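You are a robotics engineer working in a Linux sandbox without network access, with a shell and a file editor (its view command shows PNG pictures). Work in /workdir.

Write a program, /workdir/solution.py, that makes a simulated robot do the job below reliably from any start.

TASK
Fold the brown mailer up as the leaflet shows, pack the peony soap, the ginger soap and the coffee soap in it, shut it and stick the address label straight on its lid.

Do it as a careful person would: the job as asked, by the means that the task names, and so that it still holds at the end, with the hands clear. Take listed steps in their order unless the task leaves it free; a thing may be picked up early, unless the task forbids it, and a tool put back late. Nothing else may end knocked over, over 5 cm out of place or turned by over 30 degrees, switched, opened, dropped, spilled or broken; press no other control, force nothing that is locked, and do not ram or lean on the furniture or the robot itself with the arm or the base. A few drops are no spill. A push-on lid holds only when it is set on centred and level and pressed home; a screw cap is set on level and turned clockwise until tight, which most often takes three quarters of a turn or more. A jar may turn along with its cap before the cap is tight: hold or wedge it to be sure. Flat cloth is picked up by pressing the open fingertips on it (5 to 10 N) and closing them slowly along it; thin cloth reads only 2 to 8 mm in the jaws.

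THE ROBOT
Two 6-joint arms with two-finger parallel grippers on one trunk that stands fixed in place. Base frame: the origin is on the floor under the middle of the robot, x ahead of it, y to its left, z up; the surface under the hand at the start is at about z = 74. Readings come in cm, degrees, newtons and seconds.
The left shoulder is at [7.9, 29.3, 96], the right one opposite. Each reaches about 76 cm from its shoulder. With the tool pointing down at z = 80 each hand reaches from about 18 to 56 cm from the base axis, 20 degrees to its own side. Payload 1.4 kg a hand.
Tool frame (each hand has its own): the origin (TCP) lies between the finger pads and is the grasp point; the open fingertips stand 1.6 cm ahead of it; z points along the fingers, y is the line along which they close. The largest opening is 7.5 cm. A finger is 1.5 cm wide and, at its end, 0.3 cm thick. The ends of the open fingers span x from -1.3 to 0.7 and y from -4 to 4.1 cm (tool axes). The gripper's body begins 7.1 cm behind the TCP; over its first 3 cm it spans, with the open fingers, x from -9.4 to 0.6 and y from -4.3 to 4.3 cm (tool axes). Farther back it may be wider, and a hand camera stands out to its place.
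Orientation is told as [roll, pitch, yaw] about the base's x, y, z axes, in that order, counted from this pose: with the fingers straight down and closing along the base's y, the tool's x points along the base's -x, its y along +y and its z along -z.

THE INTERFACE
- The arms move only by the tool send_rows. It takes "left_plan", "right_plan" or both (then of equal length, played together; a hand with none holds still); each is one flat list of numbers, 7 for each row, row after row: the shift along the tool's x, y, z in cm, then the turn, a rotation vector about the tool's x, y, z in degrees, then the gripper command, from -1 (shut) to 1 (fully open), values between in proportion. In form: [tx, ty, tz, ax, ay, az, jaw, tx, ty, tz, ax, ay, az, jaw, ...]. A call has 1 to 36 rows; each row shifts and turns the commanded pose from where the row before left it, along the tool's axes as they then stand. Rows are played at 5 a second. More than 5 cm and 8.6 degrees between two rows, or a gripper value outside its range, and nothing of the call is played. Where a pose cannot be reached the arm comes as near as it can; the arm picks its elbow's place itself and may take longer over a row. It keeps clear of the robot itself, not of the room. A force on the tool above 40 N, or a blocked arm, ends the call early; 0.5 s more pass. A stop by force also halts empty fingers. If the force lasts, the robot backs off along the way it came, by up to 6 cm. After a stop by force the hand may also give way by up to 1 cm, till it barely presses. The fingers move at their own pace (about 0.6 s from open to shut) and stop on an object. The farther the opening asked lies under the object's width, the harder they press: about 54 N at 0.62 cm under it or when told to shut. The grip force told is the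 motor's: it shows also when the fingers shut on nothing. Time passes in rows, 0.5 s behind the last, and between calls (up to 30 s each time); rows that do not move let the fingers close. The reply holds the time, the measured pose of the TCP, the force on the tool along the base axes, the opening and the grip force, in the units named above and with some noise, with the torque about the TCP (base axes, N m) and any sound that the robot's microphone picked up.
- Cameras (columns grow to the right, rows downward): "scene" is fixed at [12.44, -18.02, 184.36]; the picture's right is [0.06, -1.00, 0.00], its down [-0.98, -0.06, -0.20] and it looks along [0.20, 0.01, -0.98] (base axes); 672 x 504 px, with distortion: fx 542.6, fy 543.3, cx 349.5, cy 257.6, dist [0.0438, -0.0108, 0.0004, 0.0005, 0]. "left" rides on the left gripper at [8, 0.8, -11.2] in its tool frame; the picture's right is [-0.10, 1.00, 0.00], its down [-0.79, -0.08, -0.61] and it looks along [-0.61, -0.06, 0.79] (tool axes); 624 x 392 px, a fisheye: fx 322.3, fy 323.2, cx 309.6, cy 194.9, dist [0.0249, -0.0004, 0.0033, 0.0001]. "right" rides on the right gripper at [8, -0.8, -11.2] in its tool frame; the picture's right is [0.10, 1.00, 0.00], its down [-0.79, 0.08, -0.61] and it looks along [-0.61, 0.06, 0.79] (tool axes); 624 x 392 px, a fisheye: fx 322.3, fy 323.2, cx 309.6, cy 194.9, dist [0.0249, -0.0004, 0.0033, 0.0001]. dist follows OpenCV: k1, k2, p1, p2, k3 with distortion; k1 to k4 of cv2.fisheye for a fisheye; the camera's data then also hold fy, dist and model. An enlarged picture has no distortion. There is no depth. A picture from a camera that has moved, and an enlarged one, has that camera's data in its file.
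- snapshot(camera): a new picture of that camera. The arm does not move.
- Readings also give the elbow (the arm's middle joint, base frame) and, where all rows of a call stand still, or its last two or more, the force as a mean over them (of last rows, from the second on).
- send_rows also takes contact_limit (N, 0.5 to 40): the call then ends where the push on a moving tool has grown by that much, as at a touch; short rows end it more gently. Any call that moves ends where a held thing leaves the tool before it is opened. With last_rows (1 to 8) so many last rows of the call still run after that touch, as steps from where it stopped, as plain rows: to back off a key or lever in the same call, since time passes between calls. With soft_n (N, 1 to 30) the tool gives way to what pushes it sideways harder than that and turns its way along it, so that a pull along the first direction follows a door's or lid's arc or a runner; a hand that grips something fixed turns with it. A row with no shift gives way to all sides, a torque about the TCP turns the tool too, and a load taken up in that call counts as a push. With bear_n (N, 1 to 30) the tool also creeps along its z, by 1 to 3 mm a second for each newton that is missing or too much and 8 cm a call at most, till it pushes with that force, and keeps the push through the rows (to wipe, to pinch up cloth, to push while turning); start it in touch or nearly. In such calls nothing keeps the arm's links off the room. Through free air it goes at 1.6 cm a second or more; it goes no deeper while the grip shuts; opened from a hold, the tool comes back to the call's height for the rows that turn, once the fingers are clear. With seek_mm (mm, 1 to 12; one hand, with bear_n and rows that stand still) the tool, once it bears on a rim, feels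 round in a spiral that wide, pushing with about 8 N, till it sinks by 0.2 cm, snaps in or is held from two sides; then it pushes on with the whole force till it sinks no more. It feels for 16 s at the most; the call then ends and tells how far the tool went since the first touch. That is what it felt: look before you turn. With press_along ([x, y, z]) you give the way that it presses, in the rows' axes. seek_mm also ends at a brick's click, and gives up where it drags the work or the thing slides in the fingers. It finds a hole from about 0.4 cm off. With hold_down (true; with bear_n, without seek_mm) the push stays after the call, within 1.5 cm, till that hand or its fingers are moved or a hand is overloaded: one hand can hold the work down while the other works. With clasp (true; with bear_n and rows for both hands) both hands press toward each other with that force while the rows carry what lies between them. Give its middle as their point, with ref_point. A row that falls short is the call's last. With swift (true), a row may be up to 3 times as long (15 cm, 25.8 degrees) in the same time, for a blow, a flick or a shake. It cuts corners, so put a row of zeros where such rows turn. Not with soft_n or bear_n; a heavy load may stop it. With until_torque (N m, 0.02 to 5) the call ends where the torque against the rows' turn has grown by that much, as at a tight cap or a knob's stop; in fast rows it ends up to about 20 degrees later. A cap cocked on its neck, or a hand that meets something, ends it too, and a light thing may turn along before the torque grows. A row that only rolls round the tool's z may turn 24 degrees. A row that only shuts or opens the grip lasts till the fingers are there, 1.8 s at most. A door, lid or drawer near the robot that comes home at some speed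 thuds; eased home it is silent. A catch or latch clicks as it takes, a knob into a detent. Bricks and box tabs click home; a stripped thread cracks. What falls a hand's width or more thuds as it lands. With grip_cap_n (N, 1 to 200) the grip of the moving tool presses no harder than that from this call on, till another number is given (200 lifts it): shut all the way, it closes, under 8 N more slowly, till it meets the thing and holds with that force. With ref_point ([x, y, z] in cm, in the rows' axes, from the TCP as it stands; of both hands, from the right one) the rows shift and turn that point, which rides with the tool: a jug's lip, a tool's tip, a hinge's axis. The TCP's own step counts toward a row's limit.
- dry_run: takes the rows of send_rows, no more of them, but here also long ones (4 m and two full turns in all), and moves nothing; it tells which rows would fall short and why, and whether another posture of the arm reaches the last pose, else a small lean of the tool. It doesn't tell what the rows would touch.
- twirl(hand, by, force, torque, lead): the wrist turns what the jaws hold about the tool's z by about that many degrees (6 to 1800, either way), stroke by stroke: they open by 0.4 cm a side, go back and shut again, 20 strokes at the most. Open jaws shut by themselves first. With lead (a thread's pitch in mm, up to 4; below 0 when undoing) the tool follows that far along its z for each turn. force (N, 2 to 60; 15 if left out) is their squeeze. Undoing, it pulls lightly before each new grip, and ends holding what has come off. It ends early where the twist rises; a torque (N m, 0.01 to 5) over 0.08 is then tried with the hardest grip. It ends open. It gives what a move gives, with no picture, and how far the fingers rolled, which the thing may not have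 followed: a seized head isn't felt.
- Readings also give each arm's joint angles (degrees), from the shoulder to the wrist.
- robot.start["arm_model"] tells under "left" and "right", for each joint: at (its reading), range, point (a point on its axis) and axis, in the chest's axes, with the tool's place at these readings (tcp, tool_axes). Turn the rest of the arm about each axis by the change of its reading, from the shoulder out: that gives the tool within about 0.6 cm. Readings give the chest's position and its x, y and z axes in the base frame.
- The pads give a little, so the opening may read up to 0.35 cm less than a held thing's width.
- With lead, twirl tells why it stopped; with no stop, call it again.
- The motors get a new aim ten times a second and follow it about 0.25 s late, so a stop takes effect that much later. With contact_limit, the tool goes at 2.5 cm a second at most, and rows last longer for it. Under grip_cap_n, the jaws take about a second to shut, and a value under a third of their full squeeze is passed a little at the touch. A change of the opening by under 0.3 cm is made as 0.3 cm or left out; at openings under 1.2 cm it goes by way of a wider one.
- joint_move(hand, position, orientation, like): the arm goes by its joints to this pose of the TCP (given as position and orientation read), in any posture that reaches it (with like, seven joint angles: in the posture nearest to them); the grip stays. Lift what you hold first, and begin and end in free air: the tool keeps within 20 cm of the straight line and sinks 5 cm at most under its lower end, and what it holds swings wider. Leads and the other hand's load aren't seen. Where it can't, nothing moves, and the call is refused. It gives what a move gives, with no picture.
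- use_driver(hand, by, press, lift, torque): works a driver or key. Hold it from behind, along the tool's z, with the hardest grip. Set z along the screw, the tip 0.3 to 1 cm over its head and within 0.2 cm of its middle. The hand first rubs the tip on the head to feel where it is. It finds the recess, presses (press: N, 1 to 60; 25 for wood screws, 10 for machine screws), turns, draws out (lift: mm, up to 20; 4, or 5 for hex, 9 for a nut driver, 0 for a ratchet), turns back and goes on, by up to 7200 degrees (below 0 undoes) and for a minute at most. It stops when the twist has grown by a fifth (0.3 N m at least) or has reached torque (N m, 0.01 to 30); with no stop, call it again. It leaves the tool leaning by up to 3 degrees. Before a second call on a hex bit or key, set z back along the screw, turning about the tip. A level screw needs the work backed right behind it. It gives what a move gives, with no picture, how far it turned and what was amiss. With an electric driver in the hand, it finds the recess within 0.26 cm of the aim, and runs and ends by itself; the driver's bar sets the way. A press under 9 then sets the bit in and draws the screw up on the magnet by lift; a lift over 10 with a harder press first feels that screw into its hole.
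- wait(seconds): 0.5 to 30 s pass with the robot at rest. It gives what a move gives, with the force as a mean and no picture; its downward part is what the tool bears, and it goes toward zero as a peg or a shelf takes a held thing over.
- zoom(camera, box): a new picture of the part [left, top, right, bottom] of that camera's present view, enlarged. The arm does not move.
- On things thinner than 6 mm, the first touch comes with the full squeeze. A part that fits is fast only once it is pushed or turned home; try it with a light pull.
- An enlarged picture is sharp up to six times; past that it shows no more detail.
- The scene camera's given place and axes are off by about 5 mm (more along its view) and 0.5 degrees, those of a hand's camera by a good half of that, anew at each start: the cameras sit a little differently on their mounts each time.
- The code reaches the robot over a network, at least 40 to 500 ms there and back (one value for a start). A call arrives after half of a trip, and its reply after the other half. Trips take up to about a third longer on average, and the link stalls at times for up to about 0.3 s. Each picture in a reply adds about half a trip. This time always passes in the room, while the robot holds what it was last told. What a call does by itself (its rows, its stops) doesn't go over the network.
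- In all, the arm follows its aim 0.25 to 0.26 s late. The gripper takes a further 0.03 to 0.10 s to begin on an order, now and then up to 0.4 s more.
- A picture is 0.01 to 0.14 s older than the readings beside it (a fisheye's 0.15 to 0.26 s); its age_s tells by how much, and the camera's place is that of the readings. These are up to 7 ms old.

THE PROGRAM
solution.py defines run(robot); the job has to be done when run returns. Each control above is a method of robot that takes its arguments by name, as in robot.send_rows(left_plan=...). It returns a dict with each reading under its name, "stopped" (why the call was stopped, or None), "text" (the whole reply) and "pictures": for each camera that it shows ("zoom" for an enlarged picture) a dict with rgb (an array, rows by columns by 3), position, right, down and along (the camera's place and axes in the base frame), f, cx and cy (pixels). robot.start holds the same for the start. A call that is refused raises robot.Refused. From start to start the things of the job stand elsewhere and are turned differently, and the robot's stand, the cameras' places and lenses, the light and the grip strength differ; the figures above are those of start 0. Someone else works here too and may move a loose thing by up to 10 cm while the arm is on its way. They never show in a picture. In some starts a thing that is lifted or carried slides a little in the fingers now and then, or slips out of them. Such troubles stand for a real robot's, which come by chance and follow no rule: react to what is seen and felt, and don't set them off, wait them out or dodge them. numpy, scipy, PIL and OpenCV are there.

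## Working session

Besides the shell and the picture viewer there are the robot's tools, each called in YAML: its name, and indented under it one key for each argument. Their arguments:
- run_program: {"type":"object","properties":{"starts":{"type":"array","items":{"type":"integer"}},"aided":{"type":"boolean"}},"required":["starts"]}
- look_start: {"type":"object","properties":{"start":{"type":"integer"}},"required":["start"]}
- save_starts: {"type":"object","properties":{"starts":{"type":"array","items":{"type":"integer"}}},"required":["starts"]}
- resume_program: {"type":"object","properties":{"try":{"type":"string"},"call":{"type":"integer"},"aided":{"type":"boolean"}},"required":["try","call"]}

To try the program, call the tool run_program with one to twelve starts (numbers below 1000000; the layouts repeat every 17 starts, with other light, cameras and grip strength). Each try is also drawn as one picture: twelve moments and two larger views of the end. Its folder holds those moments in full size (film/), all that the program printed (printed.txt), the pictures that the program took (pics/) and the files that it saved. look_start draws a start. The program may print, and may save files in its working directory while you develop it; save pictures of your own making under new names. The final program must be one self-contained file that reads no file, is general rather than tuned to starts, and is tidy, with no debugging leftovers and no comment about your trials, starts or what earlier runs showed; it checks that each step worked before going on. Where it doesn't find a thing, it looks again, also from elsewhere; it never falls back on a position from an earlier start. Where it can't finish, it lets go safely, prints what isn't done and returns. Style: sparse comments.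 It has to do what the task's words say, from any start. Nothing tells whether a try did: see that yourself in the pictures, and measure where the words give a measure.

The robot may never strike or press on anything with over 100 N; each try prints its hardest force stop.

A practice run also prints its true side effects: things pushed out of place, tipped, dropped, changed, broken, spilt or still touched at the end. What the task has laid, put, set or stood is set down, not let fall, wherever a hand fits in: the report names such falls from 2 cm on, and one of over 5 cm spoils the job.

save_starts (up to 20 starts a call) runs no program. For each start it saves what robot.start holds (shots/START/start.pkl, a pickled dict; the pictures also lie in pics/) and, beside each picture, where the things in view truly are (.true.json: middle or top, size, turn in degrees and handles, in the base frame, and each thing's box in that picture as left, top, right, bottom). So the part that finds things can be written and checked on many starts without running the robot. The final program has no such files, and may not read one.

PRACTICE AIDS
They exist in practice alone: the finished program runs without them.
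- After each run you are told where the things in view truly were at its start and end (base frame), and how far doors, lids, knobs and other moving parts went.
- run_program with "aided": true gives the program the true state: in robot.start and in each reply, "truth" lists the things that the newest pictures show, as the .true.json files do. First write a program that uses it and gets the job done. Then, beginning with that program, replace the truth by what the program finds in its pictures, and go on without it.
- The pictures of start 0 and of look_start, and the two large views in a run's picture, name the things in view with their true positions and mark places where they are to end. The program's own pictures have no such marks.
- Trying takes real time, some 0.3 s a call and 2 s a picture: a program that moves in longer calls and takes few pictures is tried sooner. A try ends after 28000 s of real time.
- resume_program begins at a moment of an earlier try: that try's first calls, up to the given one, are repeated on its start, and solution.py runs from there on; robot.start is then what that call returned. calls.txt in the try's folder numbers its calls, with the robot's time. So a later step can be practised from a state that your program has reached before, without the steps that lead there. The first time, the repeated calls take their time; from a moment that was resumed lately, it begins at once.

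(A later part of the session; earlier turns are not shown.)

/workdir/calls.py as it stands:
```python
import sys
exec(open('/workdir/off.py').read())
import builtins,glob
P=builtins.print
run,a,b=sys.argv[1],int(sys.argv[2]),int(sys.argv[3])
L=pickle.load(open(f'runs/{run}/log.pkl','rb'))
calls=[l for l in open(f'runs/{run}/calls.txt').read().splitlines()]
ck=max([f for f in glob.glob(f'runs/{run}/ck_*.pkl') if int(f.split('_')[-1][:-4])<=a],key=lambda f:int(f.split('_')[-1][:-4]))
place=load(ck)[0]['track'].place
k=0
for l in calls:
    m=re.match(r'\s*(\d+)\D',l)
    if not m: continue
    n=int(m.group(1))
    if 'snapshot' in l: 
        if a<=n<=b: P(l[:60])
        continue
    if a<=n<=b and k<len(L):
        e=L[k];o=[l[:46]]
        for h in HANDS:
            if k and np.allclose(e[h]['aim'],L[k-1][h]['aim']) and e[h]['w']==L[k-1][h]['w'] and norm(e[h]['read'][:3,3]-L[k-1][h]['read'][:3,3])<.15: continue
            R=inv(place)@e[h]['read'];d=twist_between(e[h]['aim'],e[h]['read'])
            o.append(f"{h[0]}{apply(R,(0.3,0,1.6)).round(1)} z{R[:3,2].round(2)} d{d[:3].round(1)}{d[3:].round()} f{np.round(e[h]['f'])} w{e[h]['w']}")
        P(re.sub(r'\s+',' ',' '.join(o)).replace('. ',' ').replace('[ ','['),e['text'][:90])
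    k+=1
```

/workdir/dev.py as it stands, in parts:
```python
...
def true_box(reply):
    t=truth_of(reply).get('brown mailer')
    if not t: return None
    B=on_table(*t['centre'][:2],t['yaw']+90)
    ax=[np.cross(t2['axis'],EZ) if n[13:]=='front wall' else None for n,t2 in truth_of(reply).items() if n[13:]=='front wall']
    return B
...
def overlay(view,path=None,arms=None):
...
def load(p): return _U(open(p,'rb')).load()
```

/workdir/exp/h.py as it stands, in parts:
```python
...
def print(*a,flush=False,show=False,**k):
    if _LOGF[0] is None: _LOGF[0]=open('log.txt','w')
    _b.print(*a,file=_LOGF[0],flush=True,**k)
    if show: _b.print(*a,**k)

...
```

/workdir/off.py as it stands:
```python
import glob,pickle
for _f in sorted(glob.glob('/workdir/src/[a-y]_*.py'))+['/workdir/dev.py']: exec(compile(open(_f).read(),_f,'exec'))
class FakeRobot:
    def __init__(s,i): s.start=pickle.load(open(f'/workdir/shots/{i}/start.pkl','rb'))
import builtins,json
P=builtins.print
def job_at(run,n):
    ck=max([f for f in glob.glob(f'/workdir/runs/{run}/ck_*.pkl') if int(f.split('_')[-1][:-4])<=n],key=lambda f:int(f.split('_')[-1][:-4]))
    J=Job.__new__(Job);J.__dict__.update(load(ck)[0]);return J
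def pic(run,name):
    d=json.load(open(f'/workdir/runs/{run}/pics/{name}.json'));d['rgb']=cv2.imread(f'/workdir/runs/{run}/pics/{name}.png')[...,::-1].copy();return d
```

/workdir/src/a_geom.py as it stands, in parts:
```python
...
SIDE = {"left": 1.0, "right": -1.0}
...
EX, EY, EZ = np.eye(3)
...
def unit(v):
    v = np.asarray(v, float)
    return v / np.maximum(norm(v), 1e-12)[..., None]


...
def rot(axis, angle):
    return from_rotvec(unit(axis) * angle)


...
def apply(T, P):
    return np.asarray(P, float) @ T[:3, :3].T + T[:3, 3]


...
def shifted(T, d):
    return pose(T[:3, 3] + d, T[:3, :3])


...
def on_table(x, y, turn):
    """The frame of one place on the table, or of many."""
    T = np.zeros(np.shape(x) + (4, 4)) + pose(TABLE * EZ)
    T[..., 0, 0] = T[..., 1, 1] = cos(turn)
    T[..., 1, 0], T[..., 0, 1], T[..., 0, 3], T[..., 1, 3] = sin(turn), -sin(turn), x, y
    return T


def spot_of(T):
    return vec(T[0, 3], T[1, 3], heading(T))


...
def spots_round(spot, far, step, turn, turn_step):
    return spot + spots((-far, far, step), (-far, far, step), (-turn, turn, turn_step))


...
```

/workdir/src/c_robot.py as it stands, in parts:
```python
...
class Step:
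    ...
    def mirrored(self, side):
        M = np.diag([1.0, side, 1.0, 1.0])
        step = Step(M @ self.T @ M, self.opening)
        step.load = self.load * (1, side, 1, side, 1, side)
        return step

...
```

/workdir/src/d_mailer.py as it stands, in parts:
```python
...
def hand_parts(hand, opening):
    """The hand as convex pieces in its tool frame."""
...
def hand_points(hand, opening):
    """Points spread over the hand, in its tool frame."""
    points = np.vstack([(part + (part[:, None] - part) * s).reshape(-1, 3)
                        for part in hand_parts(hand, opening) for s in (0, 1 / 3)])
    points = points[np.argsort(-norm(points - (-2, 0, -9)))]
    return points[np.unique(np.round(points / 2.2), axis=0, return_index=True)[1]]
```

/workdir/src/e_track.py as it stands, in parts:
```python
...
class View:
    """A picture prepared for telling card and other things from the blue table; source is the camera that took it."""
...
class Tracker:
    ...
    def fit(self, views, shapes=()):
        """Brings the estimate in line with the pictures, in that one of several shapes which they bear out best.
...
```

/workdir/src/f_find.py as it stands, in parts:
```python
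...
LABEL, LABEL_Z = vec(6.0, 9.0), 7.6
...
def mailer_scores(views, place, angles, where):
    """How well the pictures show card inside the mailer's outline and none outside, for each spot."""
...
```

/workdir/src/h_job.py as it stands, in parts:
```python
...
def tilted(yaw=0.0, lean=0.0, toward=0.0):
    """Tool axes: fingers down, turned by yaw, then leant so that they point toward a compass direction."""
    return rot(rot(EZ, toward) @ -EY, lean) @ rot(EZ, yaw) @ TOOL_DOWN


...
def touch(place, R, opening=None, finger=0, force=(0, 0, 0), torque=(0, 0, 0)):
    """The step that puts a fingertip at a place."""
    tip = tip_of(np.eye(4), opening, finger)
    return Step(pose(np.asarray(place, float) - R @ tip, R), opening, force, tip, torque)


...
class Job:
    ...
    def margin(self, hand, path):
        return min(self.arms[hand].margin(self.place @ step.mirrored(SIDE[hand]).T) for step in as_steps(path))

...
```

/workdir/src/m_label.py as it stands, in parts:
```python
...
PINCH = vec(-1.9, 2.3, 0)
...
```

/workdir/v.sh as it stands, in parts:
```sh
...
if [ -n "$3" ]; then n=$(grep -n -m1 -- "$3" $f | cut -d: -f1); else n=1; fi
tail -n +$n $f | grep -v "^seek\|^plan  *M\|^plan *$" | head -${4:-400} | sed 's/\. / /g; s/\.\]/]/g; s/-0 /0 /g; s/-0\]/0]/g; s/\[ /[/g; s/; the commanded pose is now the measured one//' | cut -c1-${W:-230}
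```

View /tmp/m.png

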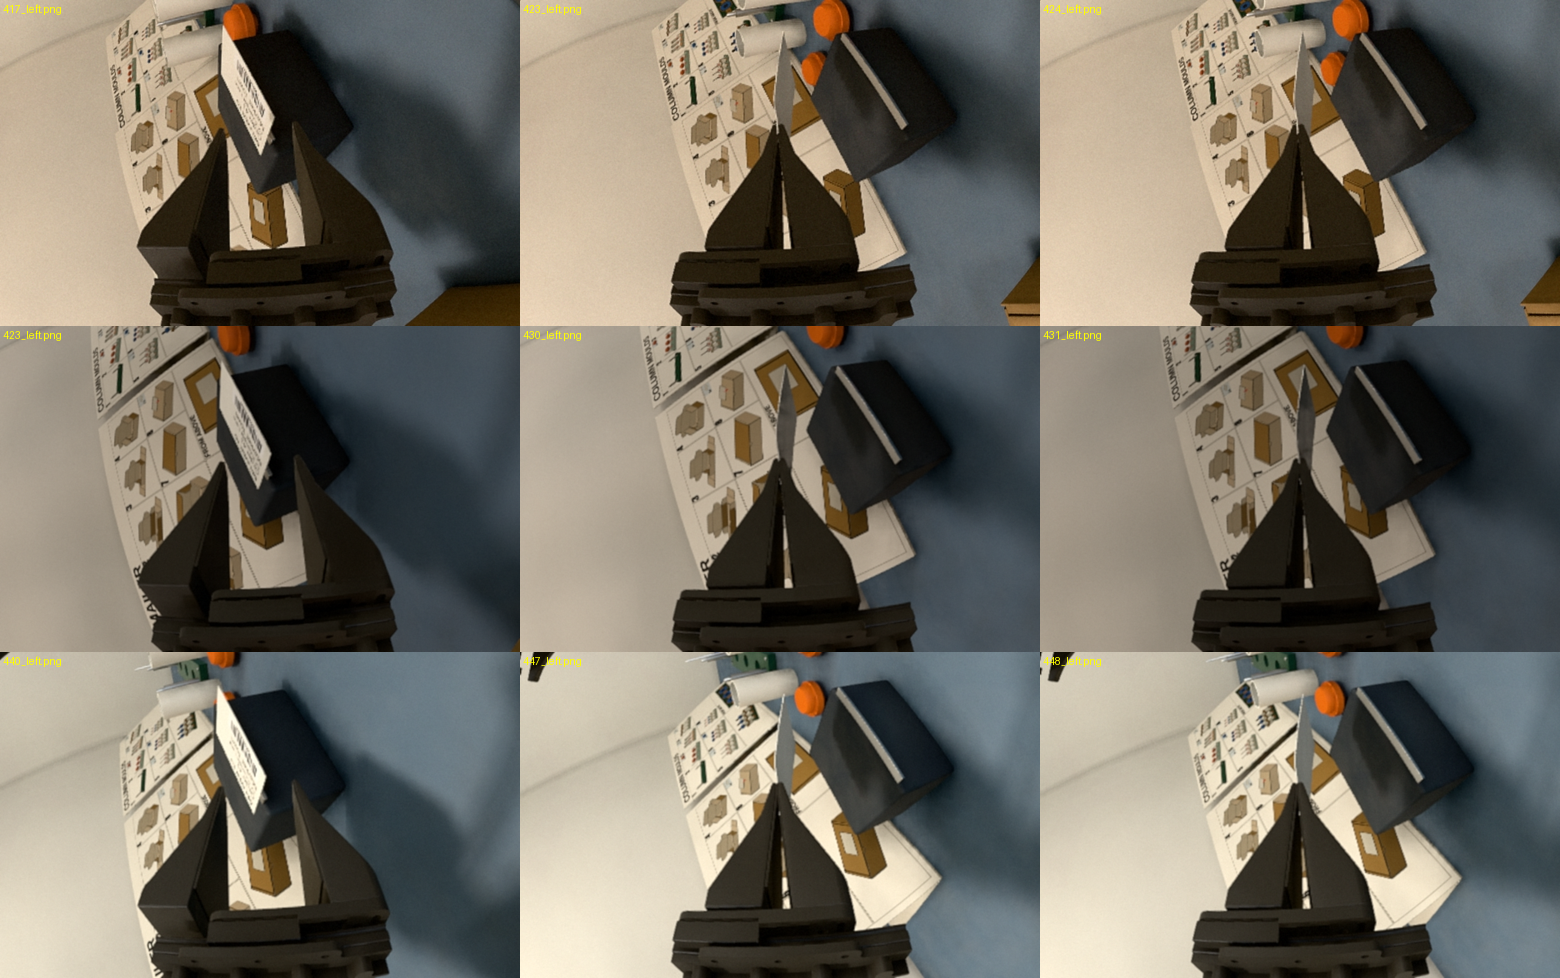

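```bash
cd /workdir && python3 - <<'E'
import json,glob
for i in range(17):
    t={x['name']:x for f in glob.glob(f'shots/{i}/pics/*.true.json') for x in (lambda d:d if isinstance(d,list) else d.get('things',d.get('truth')))(json.load(open(f)))}
    print(i,[ (k,t[k]['centre'],t[k]['yaw']) for k in ('address label','label feeder') if k in t])
E
cat dry.py | head -30; python3 calls.py 087_start0 405 417
```

```text
0 [('address label', [28.6, -42.6, 81.6], -104.0)]
1 [('address label', [48.2, -31.2, 81.6], -115.0)]
2 [('address label', [38.8, -21.5, 81.6], -90.0), ('label feeder', [44.1, -21.5, 77.7], -90.0)]
3 [('address label', [38.8, -25.7, 81.6], -98.0)]
4 [('address label', [54.9, -25.2, 81.6], -90.0)]
5 [('address label', [30.2, -21.9, 81.6], -96.0)]
6 [('address label', [44.0, -31.9, 81.6], -94.0)]
7 [('address label', [32.9, -31.5, 81.6], -106.0), ('label feeder', [38.0, -32.9, 77.7], -106.0)]
8 [('address label', [44.3, -26.5, 81.6], -109.0), ('label feeder', [49.3, -28.3, 77.7], -109.0)]
9 [('address label', [43.1, -24.7, 81.6], -127.0)]
10 [('address label', [38.6, -40.0, 81.6], -86.0)]
11 [('address label', [36.9, -25.9, 81.6], -107.0), ('label feeder', [41.9, -27.5, 77.7], -107.0)]
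12 [('address label', [38.3, -39.4, 81.6], -68.0)]
13 [('address label', [50.8, -28.0, 81.6], -70.0)]
14 [('address label', [43.8, -19.2, 81.6], -123.0), ('label feeder', [48.3, -22.1, 77.7], -123.0)]
15 [('address label', [36.0, -26.1, 81.6], -95.0), ('label feeder', [41.2, -26.6, 77.7], -95.0)]
16 [('address label', [43.5, -31.3, 81.6], -95.0)]
# offline dry run: python3 dry.py exp/x.py checkpoint ; checks reach and clearance of every move
import sys
exec(open('/workdir/off.py').read());exec(open('/workdir/exp/h.py').read())
from scipy.spatial import ConvexHull
PTS={}
for n,p in PANELS.items():
    o=np.array(p[3]);g=np.mgrid[o[:,0].min():o[:,0].max()+.01:.5,o[:,1].min():o[:,1].max()+.01:.5].reshape(2,-1).T
    g=g[[cv2.pointPolygonTest(np.float32(o),tuple(x),False)>=0 for x in g]]
    e=np.vstack([np.linspace(a,b,int(norm(b-a)/.25)+2) for a,b in zip(o,np.roll(o,-1,0))])
    g=np.vstack([g,e]);PTS[n]=np.c_[g,np.full(len(g),CARD/2)]
PN=['tipA','rootA','tipB','rootB','body','wrist','stick','cam']
def clearance(T,w,hand,angles,skip=()):
    F=fold(angles);out={}
    for pn,part in zip(PN,hand_parts(hand,max(w,0))):
        eq=ConvexHull(part).equations
        out['table',pn]=apply(T,part)[:,2].min()
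        for n in NAMES:
            if n in skip: continue
            P=apply(inv(T)@F[n],PTS[n]);out[n,pn]=(P@eq[:,:3].T+eq[:,3]).max(1).min()-CARD/2
    return out
def draw(items,angles,path,k=9):
    ims=[];F=fold(angles)
    for V in (np.array([[0,-1,0],[-1,0,0]]),np.array([[0,-1,0],[0,0,-1]]),np.array([[1,0,0],[0,0,-1]])):
        im=np.full((46*k,56*k,3),255,np.uint8);c=vec(28,26 if V[1,0] else 40);px=lambda P:np.int32((P@V.T+c)*k)
        for n in NAMES: cv2.polylines(im,[px(apply(F[n],[(x,y,CARD/2) for x,y in PANELS[n][3]]))],1,(30,90,160))
        for (T,w,h),col in zip(items,[(200,0,0),(0,140,0),(0,0,200),(0,0,0)]*3):
            for p in hand_parts(h,w): cv2.polylines(im,[cv2.convexHull(px(apply(T,p)))],1,col)
        ims.append(im)
    cv2.imwrite(path,np.hstack(ims))
DIRS=unit(np.random.RandomState(0).randn(3000,3))
405 923.2 s send_rows l[-10.8 -40.6 9.9] z[0.28 -0.87 -0.41] d[-0.4 0.2 0.9][-1 1 -1.] f[-4 11 5.] w3.8 
406 924.4 s send_rows l[-10.1 -40.6 10.1] z[0.3 -0.86 -0.41] d[-1.1 0.1 0.8][-1 2 -1.] f[-4 10 3.] w3.8 
407 925.6 s send_rows l[-10 -40.8 10.5] z[0.3 -0.86 -0.4 ] d[-1.3 -0.2 1 ][-1 3 -1.] f[-5 10 3.] w3.8 
408 925.8 s snapshot
409 927.1 s send_rows l[-9.6 -41.1 9.6] z[0.31 -0.86 -0.4 ] d[-1.4 0.1 1.3][0 3 -1.] f[-4 10 5.] w3.8 |left hand out of reach, approached as far as the arm can: row 2 (row 2: the arm would mee
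410 928.1 s joint_move l[-9.7 -41.2 9.7] z[0.31 -0.86 -0.4 ] d[-0.1 -0.1 0.1][-0 0 -0.] f[-0 2 2.] w3.8 
411 929.0 s send_rows l[-9.4 -41.9 10 ] z[0.31 -0.87 -0.38] d[-0.3 0.2 2.1][-3 0 0.] f[-4 11 3.] w3.8 |left hand out of reach, approached as far as the arm can: row 1 (row 1: the arm would mee
412 929.9 s joint_move l[-9.4 -41.9 10 ] z[0.31 -0.87 -0.38] d[0 -0 0.][0 0 -0.] f[-0 0 -0.] w3.8 
413 931.4 s send_rows l[-9.4 -41.9 10 ] z[0.31 -0.87 -0.38] d[0 0.1 -0.3][1 0 -0.] f[-0 1 -2.] w0.0 
414 933.9 s send_rows l[-8.3 -42.6 14.7] z[0.32 -0.87 -0.38] d[-0.4 -0.2 -0.9][-0 0 -0.] f[5 -12 -4.] w0.0 
415 935.6 s send_rows l[-8.2 -42.4 19 ] z[0.32 -0.87 -0.38] d[-0.4 0.3 -2.2][1 1 0.] f[-2 2 -3.] w0.0 
416 935.9 s snapshot
417 936.3 s snapshot
```

```bash
cd /workdir && cat > /tmp/lab.py <<'E'
exec(open('/workdir/off.py').read())
J=job_at('087_start1',388)
L=[(28.6,-42.6,-104),(48.2,-31.2,-115),(38.8,-21.5,-90),(38.8,-25.7,-98),(54.9,-25.2,-90),(30.2,-21.9,-96),(44,-31.9,-94),(32.9,-31.5,-106),(44.3,-26.5,-109),(43.1,-24.7,-127),(38.6,-40,-86),(36.9,-25.9,-107),(38.3,-39.4,-68),(50.8,-28,-70),(43.8,-19.2,-123),(36,-26.1,-95),(43.5,-31.3,-95),(50,-40,-90),(46,-42,-110),(55,-33,-80),(28,-20,-70),(28,-44,-70)]
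def onl(yaw,back=0,opening=0,up=0,lean=66):
    R = rot(EZ, yaw) @ tilted(0, lean, -90)
    return touch(PINCH + up * EZ - back * unit(R[:, 2] * (1, 1, 0)), R, opening)
for i,(x,y,a) in enumerate(L):
    T=shifted(on_table(x,y,a+90),LABEL_Z*EZ);out=[]
    for h,yaws in (('left',(-8,2,12,22,32,42)),('right',(32,45,60,75))):
        for yaw in yaws:
            ks=[onl(yaw,0,3.8),onl(yaw,3.5,3.8,1.4),onl(yaw,1,0,9),onl(yaw,6,3.8,4)]
            m=min(J.arms[h].kin.margin(T@k.mirrored(SIDE[h]).T) for k in ks)
            cx=min(apply(T@k.mirrored(SIDE[h]).T,hand_points(h,3.8))[:,0].min() for k in ks)
            px=min(apply(T@k.mirrored(SIDE[h]).T,hand_parts(h,0)[4])[:,0].min() for k in ks)
            out.append('%4.0f/%2.0f'%(m,min(cx-14,px-18.4)))
        out.append('|')
    P(i,(x,y,a+90),*out)
E
python3 /tmp/lab.py
```

```text
0 (28.6, -42.6, -14)  -56/ 7  -26/ 5   -1/ 3   19/-1   29/-4   24/-7 |    3/-12   15/-13   22/-13   15/-15 |
1 (48.2, -31.2, -25) -175/30 -119/28  -74/25  -39/23   -9/20   16/16 |   28/ 6   20/ 6    6/ 5   -1/ 4 |
2 (38.8, -21.5, 0)   34/13   43/11   43/ 7   37/ 4   31/ 1   24/-1 |   22/ 1   20/-1    2/-2  -22/-3 |
3 (38.8, -25.7, -8)   26/16   38/13   47/10   40/ 7   34/ 4   28/ 1 |   22/-1   18/-2    1/-3  -32/-4 |
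4 (54.9, -25.2, 0)  -72/30  -35/27   -5/23   21/20   35/17   30/15 |   23/17   28/15   38/14   24/13 |
5 (30.2, -21.9, -6)   34/ 7   43/ 4   42/ 1   34/-3   30/-6   23/-8 |   15/-9    0/-11  -44/-11  -63/-12 |
6 (44, -31.9, -4)  -38/20   -5/17   22/14   37/11   32/ 8   26/ 5 |   22/ 5   22/ 3   25/ 3    7/ 2 |
7 (32.9, -31.5, -16)   -2/12   35/10   47/ 7   40/ 4   35/ 1   29/-2 |   22/-8   15/-9   -1/-9  -73/-11 |
8 (44.3, -26.5, -19)  -80/25  -31/22    9/20   41/17   43/13   37/10 |   26/ 3   13/ 2   -2/ 2  -15/ 0 |
9 (43.1, -24.7, -37) -182/28 -121/27  -58/24  -10/21   30/19   44/16 |    0/ 1  -13/-0  -22/-2   -7/-2 |
10 (38.6, -40, 4)  -37/12  -12/ 9    7/ 5   20/ 2   23/ 0   17/-2 |   -8/ 2   12/-1   22/-2   23/-2 |
11 (36.9, -25.9, -17)   -3/17   31/14   40/12   45/ 9   39/ 5   33/ 2 |   18/-4    4/-5  -18/-6  -67/-7 |
12 (38.3, -39.4, 22)    7/ 5   21/ 2   24/-0   18/-2   10/-3    0/-4 |  -44/ 8  -15/ 4    8/ 1   22/-2 |
13 (50.8, -28, 20)   10/19   33/15   33/13   27/11   21/ 9   14/ 9 |  -25/20   22/16   23/13   31/11 |
14 (43.8, -19.2, -33) -144/29  -83/26  -20/23   27/21   34/18   44/15 |   -0/ 2  -10/ 1   -8/-0  -12/-1 |
15 (36, -26.1, -5)   34/12   43/10   43/ 6   37/ 3   31/-0   25/-2 |   22/-3   18/-5    2/-6  -33/-6 |
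16 (43.5, -31.3, -5)  -34/20   -0/17   28/14   38/10   32/ 7   27/ 5 |   22/ 5   22/ 3   22/ 2    4/ 1 |
17 (50, -40, 0) -123/25  -93/22  -68/18  -48/15  -35/12  -28/10 |   -3/12   22/10   25/ 9   34/ 8 |
18 (46, -42, -20) -188/27 -146/24 -112/22  -83/19  -60/15  -42/12 |   22/ 5   24/ 4   27/ 3   11/ 2 |
19 (55, -33, 10)  -81/27  -54/23  -31/20  -14/17   -3/15    1/14 |  -18/21   22/17   26/15   37/14 |
20 (28, -20, 20)   32/-4   27/-8   24/-10   16/-12    7/-13   -6/-14 |   20/-3   22/-7    8/-10   -8/-12 |
21 (28, -44, 20)    8/-4   17/-8   19/-10   13/-12    1/-13  -20/-14 |  -32/-3  -20/-7   -7/-10    8/-12 |
```

```bash
cd /workdir && for r in 087_start0 087_start6 087_start4 087_start1 086_start3 086_start4; do echo "--- $r"; grep -h "^press \|^roll \|^arc \|side did not\|^release.*click\|!!.*click" runs/$r/log.txt | sed 's/\. / /g; s/\.\]/]/g; s/-0 /0 /g; s/-0\]/0]/g; s/\[ /[/g; s/; the commanded pose is now the measured one//' | cut -c1-170 | head -12; done
```

```text
--- 087_start0
* the left side did not lock way 0 ease 14 at [39.98 -2.09 -2.2 ] M[0.9 -0.6] 0  
arc l[1.9 8.7 8.7] e[0 -0.1 0.5][-1 0 -1] x[4 -6 -5] w4.3 M[1 -0.6] 0 lbe94 li50 lo90 lt12 
roll l[2.5 6.4 4.4] e[0.1 -0.3 0.1][-1 0 0] x[-1 -1 -2] w4.4 M[1 -0.6] 0 li121 lt10 
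roll l[2.4 9.3 2.1] e[0 -0.4 0.1][0 0 -1] x[3 0 -8] w1.4 M[1.1 -0.6] -1 lbe90 lfe90 lt54 
press l[1.8 10.2 0.9] e[-0.7 0.2 -0.8][1 1 -1] x[3 1 -21] w1.0 M[1.1 -0.6] -1 li94 lt86 |heard: click, click
* the right side did not lock way 0 ease 5 at [38.89 3.9 -0.67] M[0.8 -0.4] 1  
arc r[2 8.3 8.9] e[0.1 -0.6 0.8][-2 -1 -1] x[2 -3 -2] w4.4 M[1 -0.2] 2 rbe93 ri52 ro90 rt15 
roll r[2.1 6.1 4.2] e[-0.2 -0.6 -0.1][-1 1 -1] x[-1 0 -1] w4.4 M[1.1 -0.2] 2 ri120 rt12 
roll r[1.8 9.1 2.2] e[-0.6 -0.7 0.2][-1 1 -1] x[5 0 -9] w1.3 M[1.1 -0.2] 2 rbe90 rfe90 ri123 rt51 
press r[0.7 9.5 0.8] e[-1.7 -0.5 -0.9][-1 3 -2] x[6 2 -24] w0.9 g4 M[1.1 -0.2] 2 ri119 rt61 
press r[0.7 9.4 0.7] e[-1.8 -0.6 -1 ][-1 3 -1] x[6 2 -24] w1.0 M[1 -0.2] 2 ri110 rt69 
press r[0.6 9.3 0.7] e[-1.8 -0.6 -1 ][-1 3 -2] x[5 2 -23] w1.1 g7 M[1 -0.2] 2  
--- 087_start6
* the left side did not lock way 1 ease 14 at [39.92 7.01 -10.06] M[0.4 -0.1] 0  
arc l[2.2 9 8.7] e[0.3 0.2 0.5][0 -1 1] x[1 -3 -2] w4.4 M[0.8 -0.1] -2 lbe100 lfe103 li49 lo91 lt13 rbe87 rw-2 
roll l[2.1 6.4 4.3] e[-0.2 -0.3 0 ][0 0 -1] x[2 -2 -5] w4.4 M[0.8 -0.1] -2 lbe98 lfe99 li121 lt11 
roll l[2.5 9.7 2.2] e[0.1 -0.2 0.2][0 0 -1] x[2 0 -7] w1.2 g3 M[0.8 -0.1] -2 lbe90 lfe90 lt54 
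press l[1.7 10.3 0.9] e[-0.8 0.3 -0.8][1 1 0] x[5 0 -26] w1.0 M[0.8 -0.1] -2 li94 lt86 |heard: click, click
* the right side did not lock way 0 ease 14 at [43.87 14.52 -19.65] M[0.2 0.1] 1  
arc r[1.5 8.1 9.1] e[-0.4 -0.7 0.9][-2 0 -1] x[2 -4 -3] w4.4 M[0.3 0.2] 1 rbe91 ri50 ro90 rt12 
roll r[1.6 6.2 3.8] e[-0.7 -0.5 -0.5][-1 1 -1] x[0 0 -1] w4.4 M[0.2 0.3] 1 ri127 ro89 rt10 
roll r[1.7 9.1 2.1] e[-0.7 -0.7 0.1][-1 1 -1] x[2 1 -5] w1.3 M[0.2 0.3] 1 rfe90 ri122 ro90 rt53 
  !! 238 |heard: click, click |stopped in row 8 (right hand): the arm was blocked
press r[1.9 9.6 1.7] e[0 0 0][0 0 0] x[0 0 0] w1.0 M[0.2 0.3] 1 ri93 rt87 |heard: click, click |stopped in row 8 (right hand): the arm was blocked
--- 087_start4
* the left side did not lock way 1 ease 8 at [40.37 5.98 1.39] M[0.5 0.1] 0  
arc l[2 8.8 8.7] e[0 0 0.5][-1 -1 0] x[2 -5 -3] w4.4 M[1 0.1] -2 lbe93 li50 lo90 lt13 
roll l[2.3 6.5 4.3] e[0 -0.2 0 ][0 0 0] x[1 -2 -3] w4.3 M[1 0.1] -2 li121 lt11 
roll l[2.7 9.4 2.8] e[0.2 -0.4 0.8][0 -1 -1] x[7 -1 -12] w1.4 g6 M[1 0] -2 lbe90 lfe90 li126 lt47 
press l[1.8 9.9 1.1] e[-0.7 -0.1 -0.6][0 1 0] x[2 1 -21] w0.9 g3 M[1 0] -2 li107 lt73 
release l[2.7 9.6 2 ] e[0.3 -0.3 0.3][-1 -1 0] x[0 0 -4] w1.3 M[1 0] -2 li95 lt86 |heard: click, click
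* the right side did not lock way 0 ease 13 at [40.49 7.61 -0.67] M[0.4 0.2] 0  
arc r[1.4 8.4 8.5] e[-0.5 -0.5 0.3][-1 1 -1] x[3 -4 -3] w4.4 M[0.5 0.2] 0 ri55 ro90 rt13 
roll r[1.8 6.3 4 ] e[-0.5 -0.4 -0.3][0 1 -1] x[0 -1 -1] w4.4 M[0.5 0.2] 0 rbe92 ri123 rt10 
roll r[2 9.2 2.8] e[-0.4 -0.6 0.8][0 0 -1] x[6 -1 -11] w1.4 g8 M[0.5 0.2] 0 rbe90 rfe90 ri126 rt46 
press r[1.5 10.2 0.8] e[-1 0.2 -0.9][1 1 0] x[4 1 -23] w0.9 M[0.5 0.2] 0 ri96 rt84 |heard: click, click
--- 087_start1
* the left side did not lock way 0 ease 11 at [39.73 0.62 -0.64] M[0.4 0.2] -1  
arc l[2.1 8.5 8.6] e[0.2 -0.3 0.5][-1 -1 0] x[1 -3 -2] w4.4 M[0.7 0.3] -3 lbe92 li52 lo90 lt12 rbe88 
roll l[2.5 6.6 4.2] e[0.2 -0.1 -0.1][0 0 0] x[-1 -1 -1] w4.4 M[0.7 0.3] -3 li121 lt10 
roll l[2.4 9.8 2 ] e[0 -0.2 0 ][0 0 0] x[1 0 -5] w1.1 g3 M[0.7 0.2] -3 lbe90 lfe90 lt55 
press l[1.4 10 0.6] e[-1 0 -1.1][0 2 -1] x[1 2 -19] w0.9 M[0.7 0.2] -3 li111 lt69 
press l[1.3 9.9 0.6] e[-1.1 -0.1 -1.1][0 2 -1] x[2 2 -20] w1.1 g3 M[0.8 0.2] -3  
press l[1.3 10 0.5] e[-1.1 0 -1.2][1 3 -1] x[1 2 -20] w1.0 g5 M[0.8 0.2] -3 rw-2 
press l[2.4 9.8 1.8] e[0.1 0 0.1][0 0 0] x[0 0 0] w1.0 g3 M[0.8 0.2] -3  
press l[1.2 9.5 0.5] e[-1.2 -0.4 -1.2][0 2 -1] x[0 2 -20] w1.2 g9 M[0.8 0.2] -3  
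arc l[0.8 8.6 6.6] e[-1.1 -0.2 -1.5][0 3 -1] x[2 -3 -1] w4.4 M[0.4 -0.2] 0 li76 lo72 
roll l[0.6 6.4 1.9] e[-1.7 -0.4 -2.4][0 5 -2] x[-6 4 10] w4.3 M[0.4 -0.2] 0 li98 lo88 lt51 
roll l[0.9 9.3 1.3] e[-1.5 -0.6 -0.7][-1 4 -1] x[7 0 -9] w1.3 g6 M[0.4 -0.2] 0 li106 lo90 lt70 
--- 086_start3
* the left side did not lock way 1 ease 6 at [41.09 8.16 -13.24] M[0.4 -0.2] 0  
arc l[2.1 9.8 8.3] e[0.2 1 0.2][1 -1 1] x[3 -7 -3] w4.3 M[1.1 -0.1] -3 lbe93 li38 lo90 lt11 rbe87 rw-2 
roll l[2 6.4 4.2] e[-0.3 -0.3 -0.1][-1 0 -1] x[3 -2 -7] w4.4 M[1.1 -0.2] -3 lbe99 li113 lt19 
roll l[1.8 9.5 2.1] e[-0.6 -0.3 0.1][0 1 -1] x[6 0 -10] w1.3 M[0.9 -0.3] -2 lbe90 lfe90 li121 lt54 
press l[0.8 10.3 0.6] e[-1.6 0.2 -1.1][2 3 0] x[7 -1 -28] w1.0 g3 M[1 -0.3] -2 li90 lt91 |heard: click, click
* the right side did not lock way 0 ease 14 at [43.26 20.32 -0.45] M[0 -0.1] 0  
arc r[1.6 8.3 8.9] e[-0.4 -0.6 0.7][-1 0 -1] x[3 -5 -4] w4.4 M[0 -0.1] 0 rbe90 ri50 ro90 rt12 
roll r[2.1 6.1 4.1] e[-0.2 -0.6 -0.2][-1 0 -1] x[-1 0 -2] w4.5 M[0.1 0 ] 1 ri122 
roll r[2 9 2.3] e[-0.4 -0.8 0.3][-1 0 -1] x[2 1 -6] w1.3 g3 M[0.1 0 ] 1 ri124 rt50 
press r[2 9.3 1.9] e[-0.1 -0.3 0.3][0 0 0] x[1 0 -1] w0.9 g5 M[0.1 0 ] 1 ri113 rt67 
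press r[2 9.2 2 ] e[0 -0.3 0.3][0 0 0] x[1 0 -1] w1.1 g5 M[0.1 0 ] 1 ri108 
  !! 245 |heard: click, click |stopped in row 8 (right hand): the arm was blocked
--- 086_start4
* the left side did not lock way 1 ease 14 at [40.24 3.26 -2.7 ] M[0.6 0.2] 0  
arc l[2.2 9.6 8.3] e[0.2 0.7 0.1][0 -1 1] x[5 -9 -6] w4.3 M[1.1 0 ] -3 lbe104 lfe96 li41 lo91 lt12 rbe88 
roll l[2.4 6.4 4.5] e[0.1 -0.3 0.2][-1 0 -1] x[1 -1 -4] w4.4 M[1.1 0 ] -3 lbe101 lfe95 li116 
roll l[2.6 9.4 2.7] e[0.1 -0.5 0.7][0 -1 -1] x[6 -1 -12] w1.3 g5 M[1.1 0 ] -3 lbe90 lfe90 li124 lt50 
press l[1.6 9.8 0.8] e[-0.8 -0.2 -0.9][0 1 -1] x[3 1 -22] w1.0 g2 M[1.1 0 ] -3 li100 lt80 |heard: click, click
* the right side did not lock way 0 ease 10 at [40.64 8.17 -4.65] M[0.4 0.3] 0  
arc r[1.6 8.3 8.8] e[-0.3 -0.5 0.6][-1 0 -1] x[3 -5 -4] w4.4 M[0.4 0.2] 0 rbe91 ri53 ro90 rt12 
roll r[2 6.5 4.1] e[-0.3 -0.3 -0.2][0 1 -1] x[0 -1 -2] w4.3 M[0.5 0.3] 0 ri125 rt10 
roll r[2 9.4 2.1] e[-0.5 -0.4 0.1][0 0 -1] x[3 0 -7] w1.3 M[0.5 0.3] 0 rfe90 ri122 rt52 
press r[1.4 10.3 0.8] e[-1.1 0.3 -0.9][1 1 0] x[4 1 -22] w1.0 M[0.5 0.3] 1 ri91 rt90 |heard: click, click
```

```bash
cd /workdir && cat calls.py; python3 calls.py 087_start1 191 204 | cut -c1-200; python3 calls.py 087_start1 214 229 | cut -c1-200; grep -n "right side did not" -A26 runs/087_start0/log.txt | cut -c1-200
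```

```text
import sys
exec(open('/workdir/off.py').read())
import builtins,glob
P=builtins.print
run,a,b=sys.argv[1],int(sys.argv[2]),int(sys.argv[3])
L=pickle.load(open(f'runs/{run}/log.pkl','rb'))
calls=[l for l in open(f'runs/{run}/calls.txt').read().splitlines()]
ck=max([f for f in glob.glob(f'runs/{run}/ck_*.pkl') if int(f.split('_')[-1][:-4])<=a],key=lambda f:int(f.split('_')[-1][:-4]))
place=load(ck)[0]['track'].place
k=0
for l in calls:
    m=re.match(r'\s*(\d+)\D',l)
    if not m: continue
    n=int(m.group(1))
    if 'snapshot' in l: 
        if a<=n<=b: P(l[:60])
        continue
    if a<=n<=b and k<len(L):
        e=L[k];o=[l[:46]]
        for h in HANDS:
            if k and np.allclose(e[h]['aim'],L[k-1][h]['aim']) and e[h]['w']==L[k-1][h]['w'] and norm(e[h]['read'][:3,3]-L[k-1][h]['read'][:3,3])<.15: continue
            R=inv(place)@e[h]['read'];d=twist_between(e[h]['aim'],e[h]['read'])
            o.append(f"{h[0]}{apply(R,(0.3,0,1.6)).round(1)} z{R[:3,2].round(2)} d{d[:3].round(1)}{d[3:].round()} f{np.round(e[h]['f'])} w{e[h]['w']}")
        P(re.sub(r'\s+',' ',' '.join(o)).replace('. ',' ').replace('[ ','['),e['text'][:90])
    k+=1
191 411.7 s send_rows l[3.1 9.9 3.6] z[0.76 -0.03 -0.65] d[0.9 -0.6 1.1][-1 -2 -0.] f[-0 1 1.] w1.18 r[3.2 -11.1 3 ] z[0.49 -0.04 -0.87] d[2.2 1.1 1.6][2 -5 -1.] f[-0 0 0.] w0.21 |stopped in row 1 (le
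192 413.3 s send_rows l[3 9.9 3.2] z[0.75 -0.04 -0.66] d[2.4 -1.8 2.8][-3 -6 -0.] f[0 -2 7.] w1.14 r[3 -11.5 2.8] z[0.48 -0.04 -0.88] d[6.3 3 4.7][5 -15 -1.] f[-2 0 18.] w0.21 
193 416.1 s send_rows l[2.1 10.1 1.7] z[0.73 -0.04 -0.68] d[10.3 -7.2 7.5][-15 -23 1.] f[0 -6 26.] w0.94 
194 418.5 s send_rows l[3.1 9.9 3 ] z[0.75 -0.04 -0.66] d[1 -1.2 1.3][-2 -3 -1.] f[-1 -1 6.] w1.33 
195 421.5 s send_rows l[2.1 10 1.7] z[0.73 -0.04 -0.69] d[10.7 -7.6 7.6][-16 -24 1.] f[0 -2 28.] w1.08 
196 423.5 s send_rows l[3.1 9.9 3 ] z[0.75 -0.04 -0.66] d[1 -1.2 1.3][-2 -3 -1.] f[-3 1 6.] w1.36 
197 426.9 s send_rows l[2 10.1 1.6] z[0.72 -0.04 -0.69] d[11.1 -7.8 7.7][-16 -24 1.] f[-1 -2 30.] w1.04 
198 428.9 s send_rows l[3.1 9.9 3 ] z[0.75 -0.04 -0.66] d[1 -1.1 1.2][-2 -3 -1.] f[-1 -2 8.] w1.34 
199 432.4 s send_rows l[2.9 9.8 3 ] z[0.75 -0.05 -0.66] d[12.3 -8.3 9.2][-17 -28 2.] f[-2 2 8.] w1.03 r[3.3 -11.2 3 ] z[0.49 -0.03 -0.87] d[6.6 3.3 4.9][6 -16 -1.] f[0 1 0.] w0.21 |stopped in row 12 (
200 433.6 s send_rows l[3 9.7 3.1] z[0.75 -0.05 -0.65] d[0.1 -0 0.1][-0 -0 0.] f[-1 2 6.] w1.01 r[3 -11.4 2.8] z[0.48 -0.04 -0.88] d[6.6 2.5 4.7][5 -15 -0.] f[-3 -2 17.] w0.21 
201 436.4 s send_rows l[3 9.6 3 ] z[0.75 -0.05 -0.66] d[1 -1.1 1.2][-3 -3 -1.] f[-3 3 11.] w1.33 
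202 439.4 s send_rows l[1.9 9.7 1.6] z[0.73 -0.06 -0.69] d[11.5 -8.1 7.8][-17 -25 2.] f[-2 1 34.] w1.2 
203 441.7 s send_rows l[3.1 9.8 3 ] z[0.75 -0.05 -0.66] d[1.1 -0.9 1.2][-2 -3 -1.] f[-5 3 10.] w1.2 
204 442.7 s send_rows l[3.2 9.9 3.1] z[0.76 -0.04 -0.65] d[-0.3 0.1 -0.4][0 1 -1.] f[-4 1 7.] w1.2 
214 463.0 s send_rows l[2.1 8.2 3 ] z[0.67 -0.14 -0.73] d[-0.8 0.5 -1.3][0 3 0.] f[-4 4 5.] w4.29 
215 464.4 s send_rows l[2.4 9.9 2.5] z[0.71 -0.07 -0.7 ] d[1.1 -2.2 2.2][-4 -3 0.] f[-6 -3 20.] w1.3 
216 467.2 s send_rows l[2.4 9.9 2.5] z[0.71 -0.08 -0.7 ] d[10.2 -7.6 8.6][-16 -22 2.] f[-2 1 10.] w1.16 r[3.3 -11.1 2.9] z[0.49 -0.03 -0.87] d[6.9 2.8 4.8][5 -16 -1.] f[-0 0 1.] w0.21 |stopped in row 
217 468.4 s send_rows l[2.4 9.7 2.7] z[0.71 -0.08 -0.7 ] d[0 -0.1 0.1][-0 -0 0.] f[-2 2 8.] w1.1 r[3.1 -11.4 2.8] z[0.48 -0.04 -0.88] d[6.4 2.9 4.7][5 -15 -1.] f[-1 -0 16.] w0.21 
218 470.3 s send_rows l[2.4 9.8 2.6] z[0.72 -0.09 -0.69] d[7.1 -6 6.7][-13 -16 1.] f[-3 2 10.] w1.2 r[3.4 -11.2 2.9] z[0.49 -0.03 -0.87] d[6.7 3.2 4.8][6 -16 -1.] f[-2 0 1.] w0.21 |stopped in row 7 (l
219 471.4 s send_rows l[2.5 9.7 2.7] z[0.72 -0.09 -0.69] d[0 -0.1 0.1][-0 -0 0.] f[-2 1 8.] w1.17 r[3.1 -11.5 2.8] z[0.48 -0.04 -0.88] d[6.5 2.8 4.7][5 -15 -1.] f[-5 -2 15.] w0.21 
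220 474.3 s send_rows l[2.4 9.9 2.5] z[0.72 -0.09 -0.69] d[10.7 -7.9 8.7][-17 -24 1.] f[-2 1 10.] w1.14 r[3.3 -11.2 2.9] z[0.49 -0.03 -0.87] d[6.8 3 4.8][6 -16 -1.] f[-1 -0 0.] w0.21 |stopped in row 1
221 475.5 s send_rows l[2.6 9.8 2.8] z[0.72 -0.09 -0.69] d[0.1 -0 0.3][-0 -0 0.] f[-2 -0 2.] w1.05 r[3.3 -11.2 2.9] z[0.49 -0.03 -0.87] d[6.8 3 4.8][6 -16 -1.] f[-2 -1 1.] w0.21 |stopped in row 2 (lef
222 476.7 s send_rows l[2.6 9.9 2.8] z[0.72 -0.08 -0.69] d[0.4 -0.1 0.9][-0 -2 0.] f[-3 0 5.] w1.04 r[3.1 -11.4 2.8] z[0.48 -0.04 -0.88] d[6.5 2.8 4.7][5 -15 -1.] f[-1 -1 17.] w0.21 
223 479.3 s send_rows l[2.7 10.1 2.7] z[0.72 -0.08 -0.69] d[-0.1 -1.3 1 ][-3 -1 -2.] f[-7 1 9.] w1.33 
224 482.8 s send_rows l[1.7 10.1 1.4] z[0.69 -0.09 -0.71] d[10.4 -7.9 7.7][-16 -23 0.] f[-6 0 34.] w1.03 
225 484.8 s send_rows l[2.7 10.1 2.7] z[0.72 -0.08 -0.69] d[-0.1 -1.3 1 ][-2 -1 -2.] f[-10 4 14.] w1.33 
226 488.8 s send_rows l[2.6 9.9 2.7] z[0.72 -0.09 -0.69] d[11.7 -8.3 9.1][-17 -26 0.] f[-3 2 10.] w0.88 r[3.4 -11.2 2.9] z[0.49 -0.03 -0.87] d[6.8 3.1 4.8][6 -16 -2.] f[-1 -0 0.] w0.21 |stopped in row
227 490.2 s send_rows l[1.6 10.2 1.3] z[0.69 -0.09 -0.72] d[10.6 -8.4 7.7][-18 -23 -0.] f[-8 1 39.] w0.88 r[3.1 -11.5 2.8] z[0.48 -0.04 -0.88] d[6.6 2.7 4.7][5 -15 -1.] f[-2 -0 16.] w0.21 
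228 491.0 s send_rows l[2.6 9.7 2.4] z[0.71 -0.09 -0.69] d[11.5 -8.8 8.7][-18 -24 -1.] f[-3 1 9.] w1.87 r[3.4 -11.2 2.9] z[0.49 -0.03 -0.87] d[6.8 2.9 4.8][6 -16 -1.] f[-0 0 1.] w0.21 |heard: click, c
229 492.2 s send_rows l[2.7 9.6 2.5] z[0.72 -0.1 -0.69] d[0 -0.1 0.1][-0 -0 -0.] f[-2 0 8.] w1.89 r[3 -11.3 2.8] z[0.48 -0.04 -0.88] d[6.6 2.6 4.7][5 -15 -1.] f[1 -1 15.] w0.21 
151:* the right side did not lock way 0 ease 5 at [38.89 3.9 -0.67] M[ 0.8 -0.4] 1  
152-wall l[ 2.2 10.6 2.6] e[-0.2 -0. 0. ][ 0. -0. 0.] x[ 2. -0. -2.] w0.9 g54 M[ 0.8 -0.4] 1 li94 
153-  look255 0.68 [38.9  3.9 -0.8] [ 0.8 -0.4  0.8] li90/94 lt90/87 F90/88
154-seek 0.60 0.60 M[ 0.8 -0.4] 1  
155-arc r[2. 8.3 8.9] e[ 0.1 -0.6 0.8][-2. -1. -1.] x[ 2. -3. -2.] w4.4 M[ 1. -0.2] 2 rbe93 ri52 ro90 rt15 
156-roll r[2.1 6.1 4.2] e[-0.2 -0.6 -0.1][-1. 1. -1.] x[-1. -0. -1.] w4.4 M[ 1.1 -0.2] 2 ri120 rt12 
157-  !! 262 |stopped in row 5 (right hand): the held thing left the tool; the commanded pose is now the measured one
158-roll r[1.8 9.1 2.2] e[-0.6 -0.7 0.2][-1. 1. -1.] x[ 5. 0. -9.] w1.3 M[ 1.1 -0.2] 2 rbe90 rfe90 ri123 rt51 
159-press r[0.7 9.5 0.8] e[-1.7 -0.5 -0.9][-1. 3. -2.] x[ 6. 2. -24.] w0.9 g4 M[ 1.1 -0.2] 2 ri119 rt61 
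160-release r[1.9 9.3 2.1] e[-0.5 -0.5 0.4][-1. 1. -1.] x[ 4. 0. -7.] w1.3 M[ 1. -0.2] 2 ri113 rt63 
161-press r[0.7 9.4 0.7] e[-1.8 -0.6 -1. ][-1. 3. -1.] x[ 6. 2. -24.] w1.0 M[ 1. -0.2] 2 ri110 rt69 
162-release r[1.9 9.3 2. ] e[-0.6 -0.6 0.3][-2. 1. -1.] x[ 3. 1. -6.] w1.3 M[ 1. -0.2] 2  
163-press r[0.6 9.3 0.7] e[-1.8 -0.6 -1. ][-1. 3. -2.] x[ 5. 2. -23.] w1.1 g7 M[ 1. -0.2] 2  
164-release r[1.9 9.2 2.1] e[-0.5 -0.6 0.4][-2. 1. -1.] x[ 3. 1. -5.] w1.4 M[ 1. -0.2] 2 ri108 
165-  !! 270 |right hand out of reach, approached as far as the arm can: row 10 (row 10: the arm would meet the robot's body; short by 0.4 cm and 1.0 degrees)
166-press r[2. 9.4 2.1] e[ 1.3 -0.1 1.4][-0. -3. 1.] x[ 1. -1. -3.] w1.0 g4 M[ 1. -0.2] 2  
167-release r[1.9 9.3 2. ] e[-0.5 -0.6 0.3][-1. 2. -1.] x[ 1. 1. -2.] w1.4 M[ 1. -0.2] 2 ri106 
168-press r[0.6 9.4 0.5] e[-1.8 -0.5 -1.2][-1. 4. -3.] x[ 3. 3. -20.] w1.1 M[ 1. -0.2] 2 ri108 
169-release r[1.9 9.2 1.9] e[-0.5 -0.6 0.2][-1. 2. -2.] x[ 1. 2. -2.] w1.4 M[ 1. -0.2] 2  
170-  look278 0.66 [39.1  4.2  0.1] [ 0.8 -0.5  0.9] li90/94 lt90/87 ri67/70
171-seek 0.48 0.48 M[ 0.8 -0.5] 1 ri70 rt40 
172-arc r[1.6 8.5 8.4] e[-0.4 -0.3 0.3][-0. -0. -1.] x[ 1. -2. -0.] w4.4 M[ 0.7 -0.5] 1 ro82 
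173-roll r[1.4 6.6 3.7] e[-0.9 -0.1 -0.6][ 0. 2. -1.] x[ 1. -1. -3.] w4.3 M[ 0.7 -0.4] 1 ri92 ro88 rt49 
174-roll r[1.6 9.7 1.9] e[-0.8 -0.2 -0.1][ 0. 1. -1.] x[ 5. -0. -8.] w1.2 M[ 0.7 -0.4] 1 ri107 ro90 rt73 
175-press r[0.5 9.7 0.4] e[-1.9 -0.3 -1.3][ 0. 4. -2.] x[ 5. 2. -22.] w1.0 g3 M[ 0.7 -0.4] 1 ri90 rt90 |heard: click, click
176-release r[1.7 9.5 1.8] e[-0.8 -0.3 0.1][-0. 1. -1.] x[ 4. 0. -7.] w1.4 M[ 0.7 -0.4] 1 ri88 
177-  look292 0.75 [39.2  4.1  0.2] [ 0.6 -0.3  0.8] lt90/86 li90/94
```

```bash
cd /workdir && cat relook.py; grep -h "  look" runs/087_start*/log.txt runs/086_start*/log.txt | awk '$2<0.5' | cut -c1-150
```

```text
# replays logged looks: python3 relook.py run/look_x.pkl [crease lo hi]
import sys,time,copy
exec(open('/workdir/off.py').read())
def relook(path,shapes=None,truth_for_others=True):
    L=load(path);T=L['track'];ta=true_angles(L)
    if shapes is None: shapes=L.get('shapes',())
    if truth_for_others: T.expect({k:v for k,v in ta.items() if not shapes or k not in shapes[0]},1.5)
    V=[View(s,p,T.arms) for s,p in L['raw'].items()]
    t=time.time();f=T.fit(V,shapes)
    return T,V,f,ta,time.time()-t
if __name__=='__main__':
    import glob
    for path in sorted(glob.glob('runs/0[23]*/look_*.pkl')):
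        if path<'runs/024': continue
        try: ta=true_angles(load(path))
        except Exception as e: continue
        for n,v in ta.items():
            if abs(v)>5 or (n in('front',) and path.startswith('runs/028')):
                an=[0]+list(np.arange(-6,120,3))
                T,V,f,ta_,dt=relook(path,[{n:a} for a in an]);sc=np.array(T.scores);b=an[sc.argmax()]
                far=sc[np.abs(np.array(an)-b)>10].max()
                print(path[5:8],path[-7:-4],[v.source[0] for v in V],n,'true %.0f scan %.0f fit %.1f margin %.1f'%(v,b,T.angles[n],sc.max()-far),f[n],'%.1fs'%dt,'BAD' if abs(T.angles[n]-v)>4 else '')
  look372 0.47 [38.3 -0.2 -2.3] [ 1.1  0.  -0.7] T119/115 L-1/5 rt90/87
  look388 0.17 [38.3  1.2 -0.7] [-0.3 -1.  -6.3] rt90/86 lt90/86 ri90/93 li90/94
  look388 0.18 [38.3  1.2 -0.7] [-0.3 -1.  -6.3] rt90/86 lt90/86 ri90/93 li90/94
  look405 0.22 [37.6  0.8 -3.1] [ 0.4 -0.6 -3.9] rt90/86 lt90/86 ri90/93
```

```bash
cd /workdir && ls runs/087_start1/look_388*; cat > /tmp/a.py <<'E'
exec(open('/workdir/off.py').read())
L=load('runs/087_start1/look_388.pkl');T=L['track']
V=[View(s,p,T.arms) for s,p in L['raw'].items()]
P(spot_of(T.place),spot_of(true_box(L)),np.sqrt(np.diag(T.cov))[:6])
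spot=spot_of(T.place)
where=spots_round(spot,3,.5,10,1)
sc=mailer_scores(V,T.place,T.angles,where);P(where[sc.argmax()],sc.max())
P(T.fit(V),spot_of(T.place))
cv2.imwrite('/tmp/m.png',np.hstack([overlay(v) for v in V])[...,::-1])
E
python3 /tmp/a.py
```

```text
runs/087_start1/look_388.pkl
[38.28  1.21 -0.68] [38.   0.2 -7. ] [0.84 0.85 0.01 0.01 0.01 2.57]
[37.78  0.21 -5.68] 1.0271177
0.17672413793103448 [38.27  1.22 -0.74]
```

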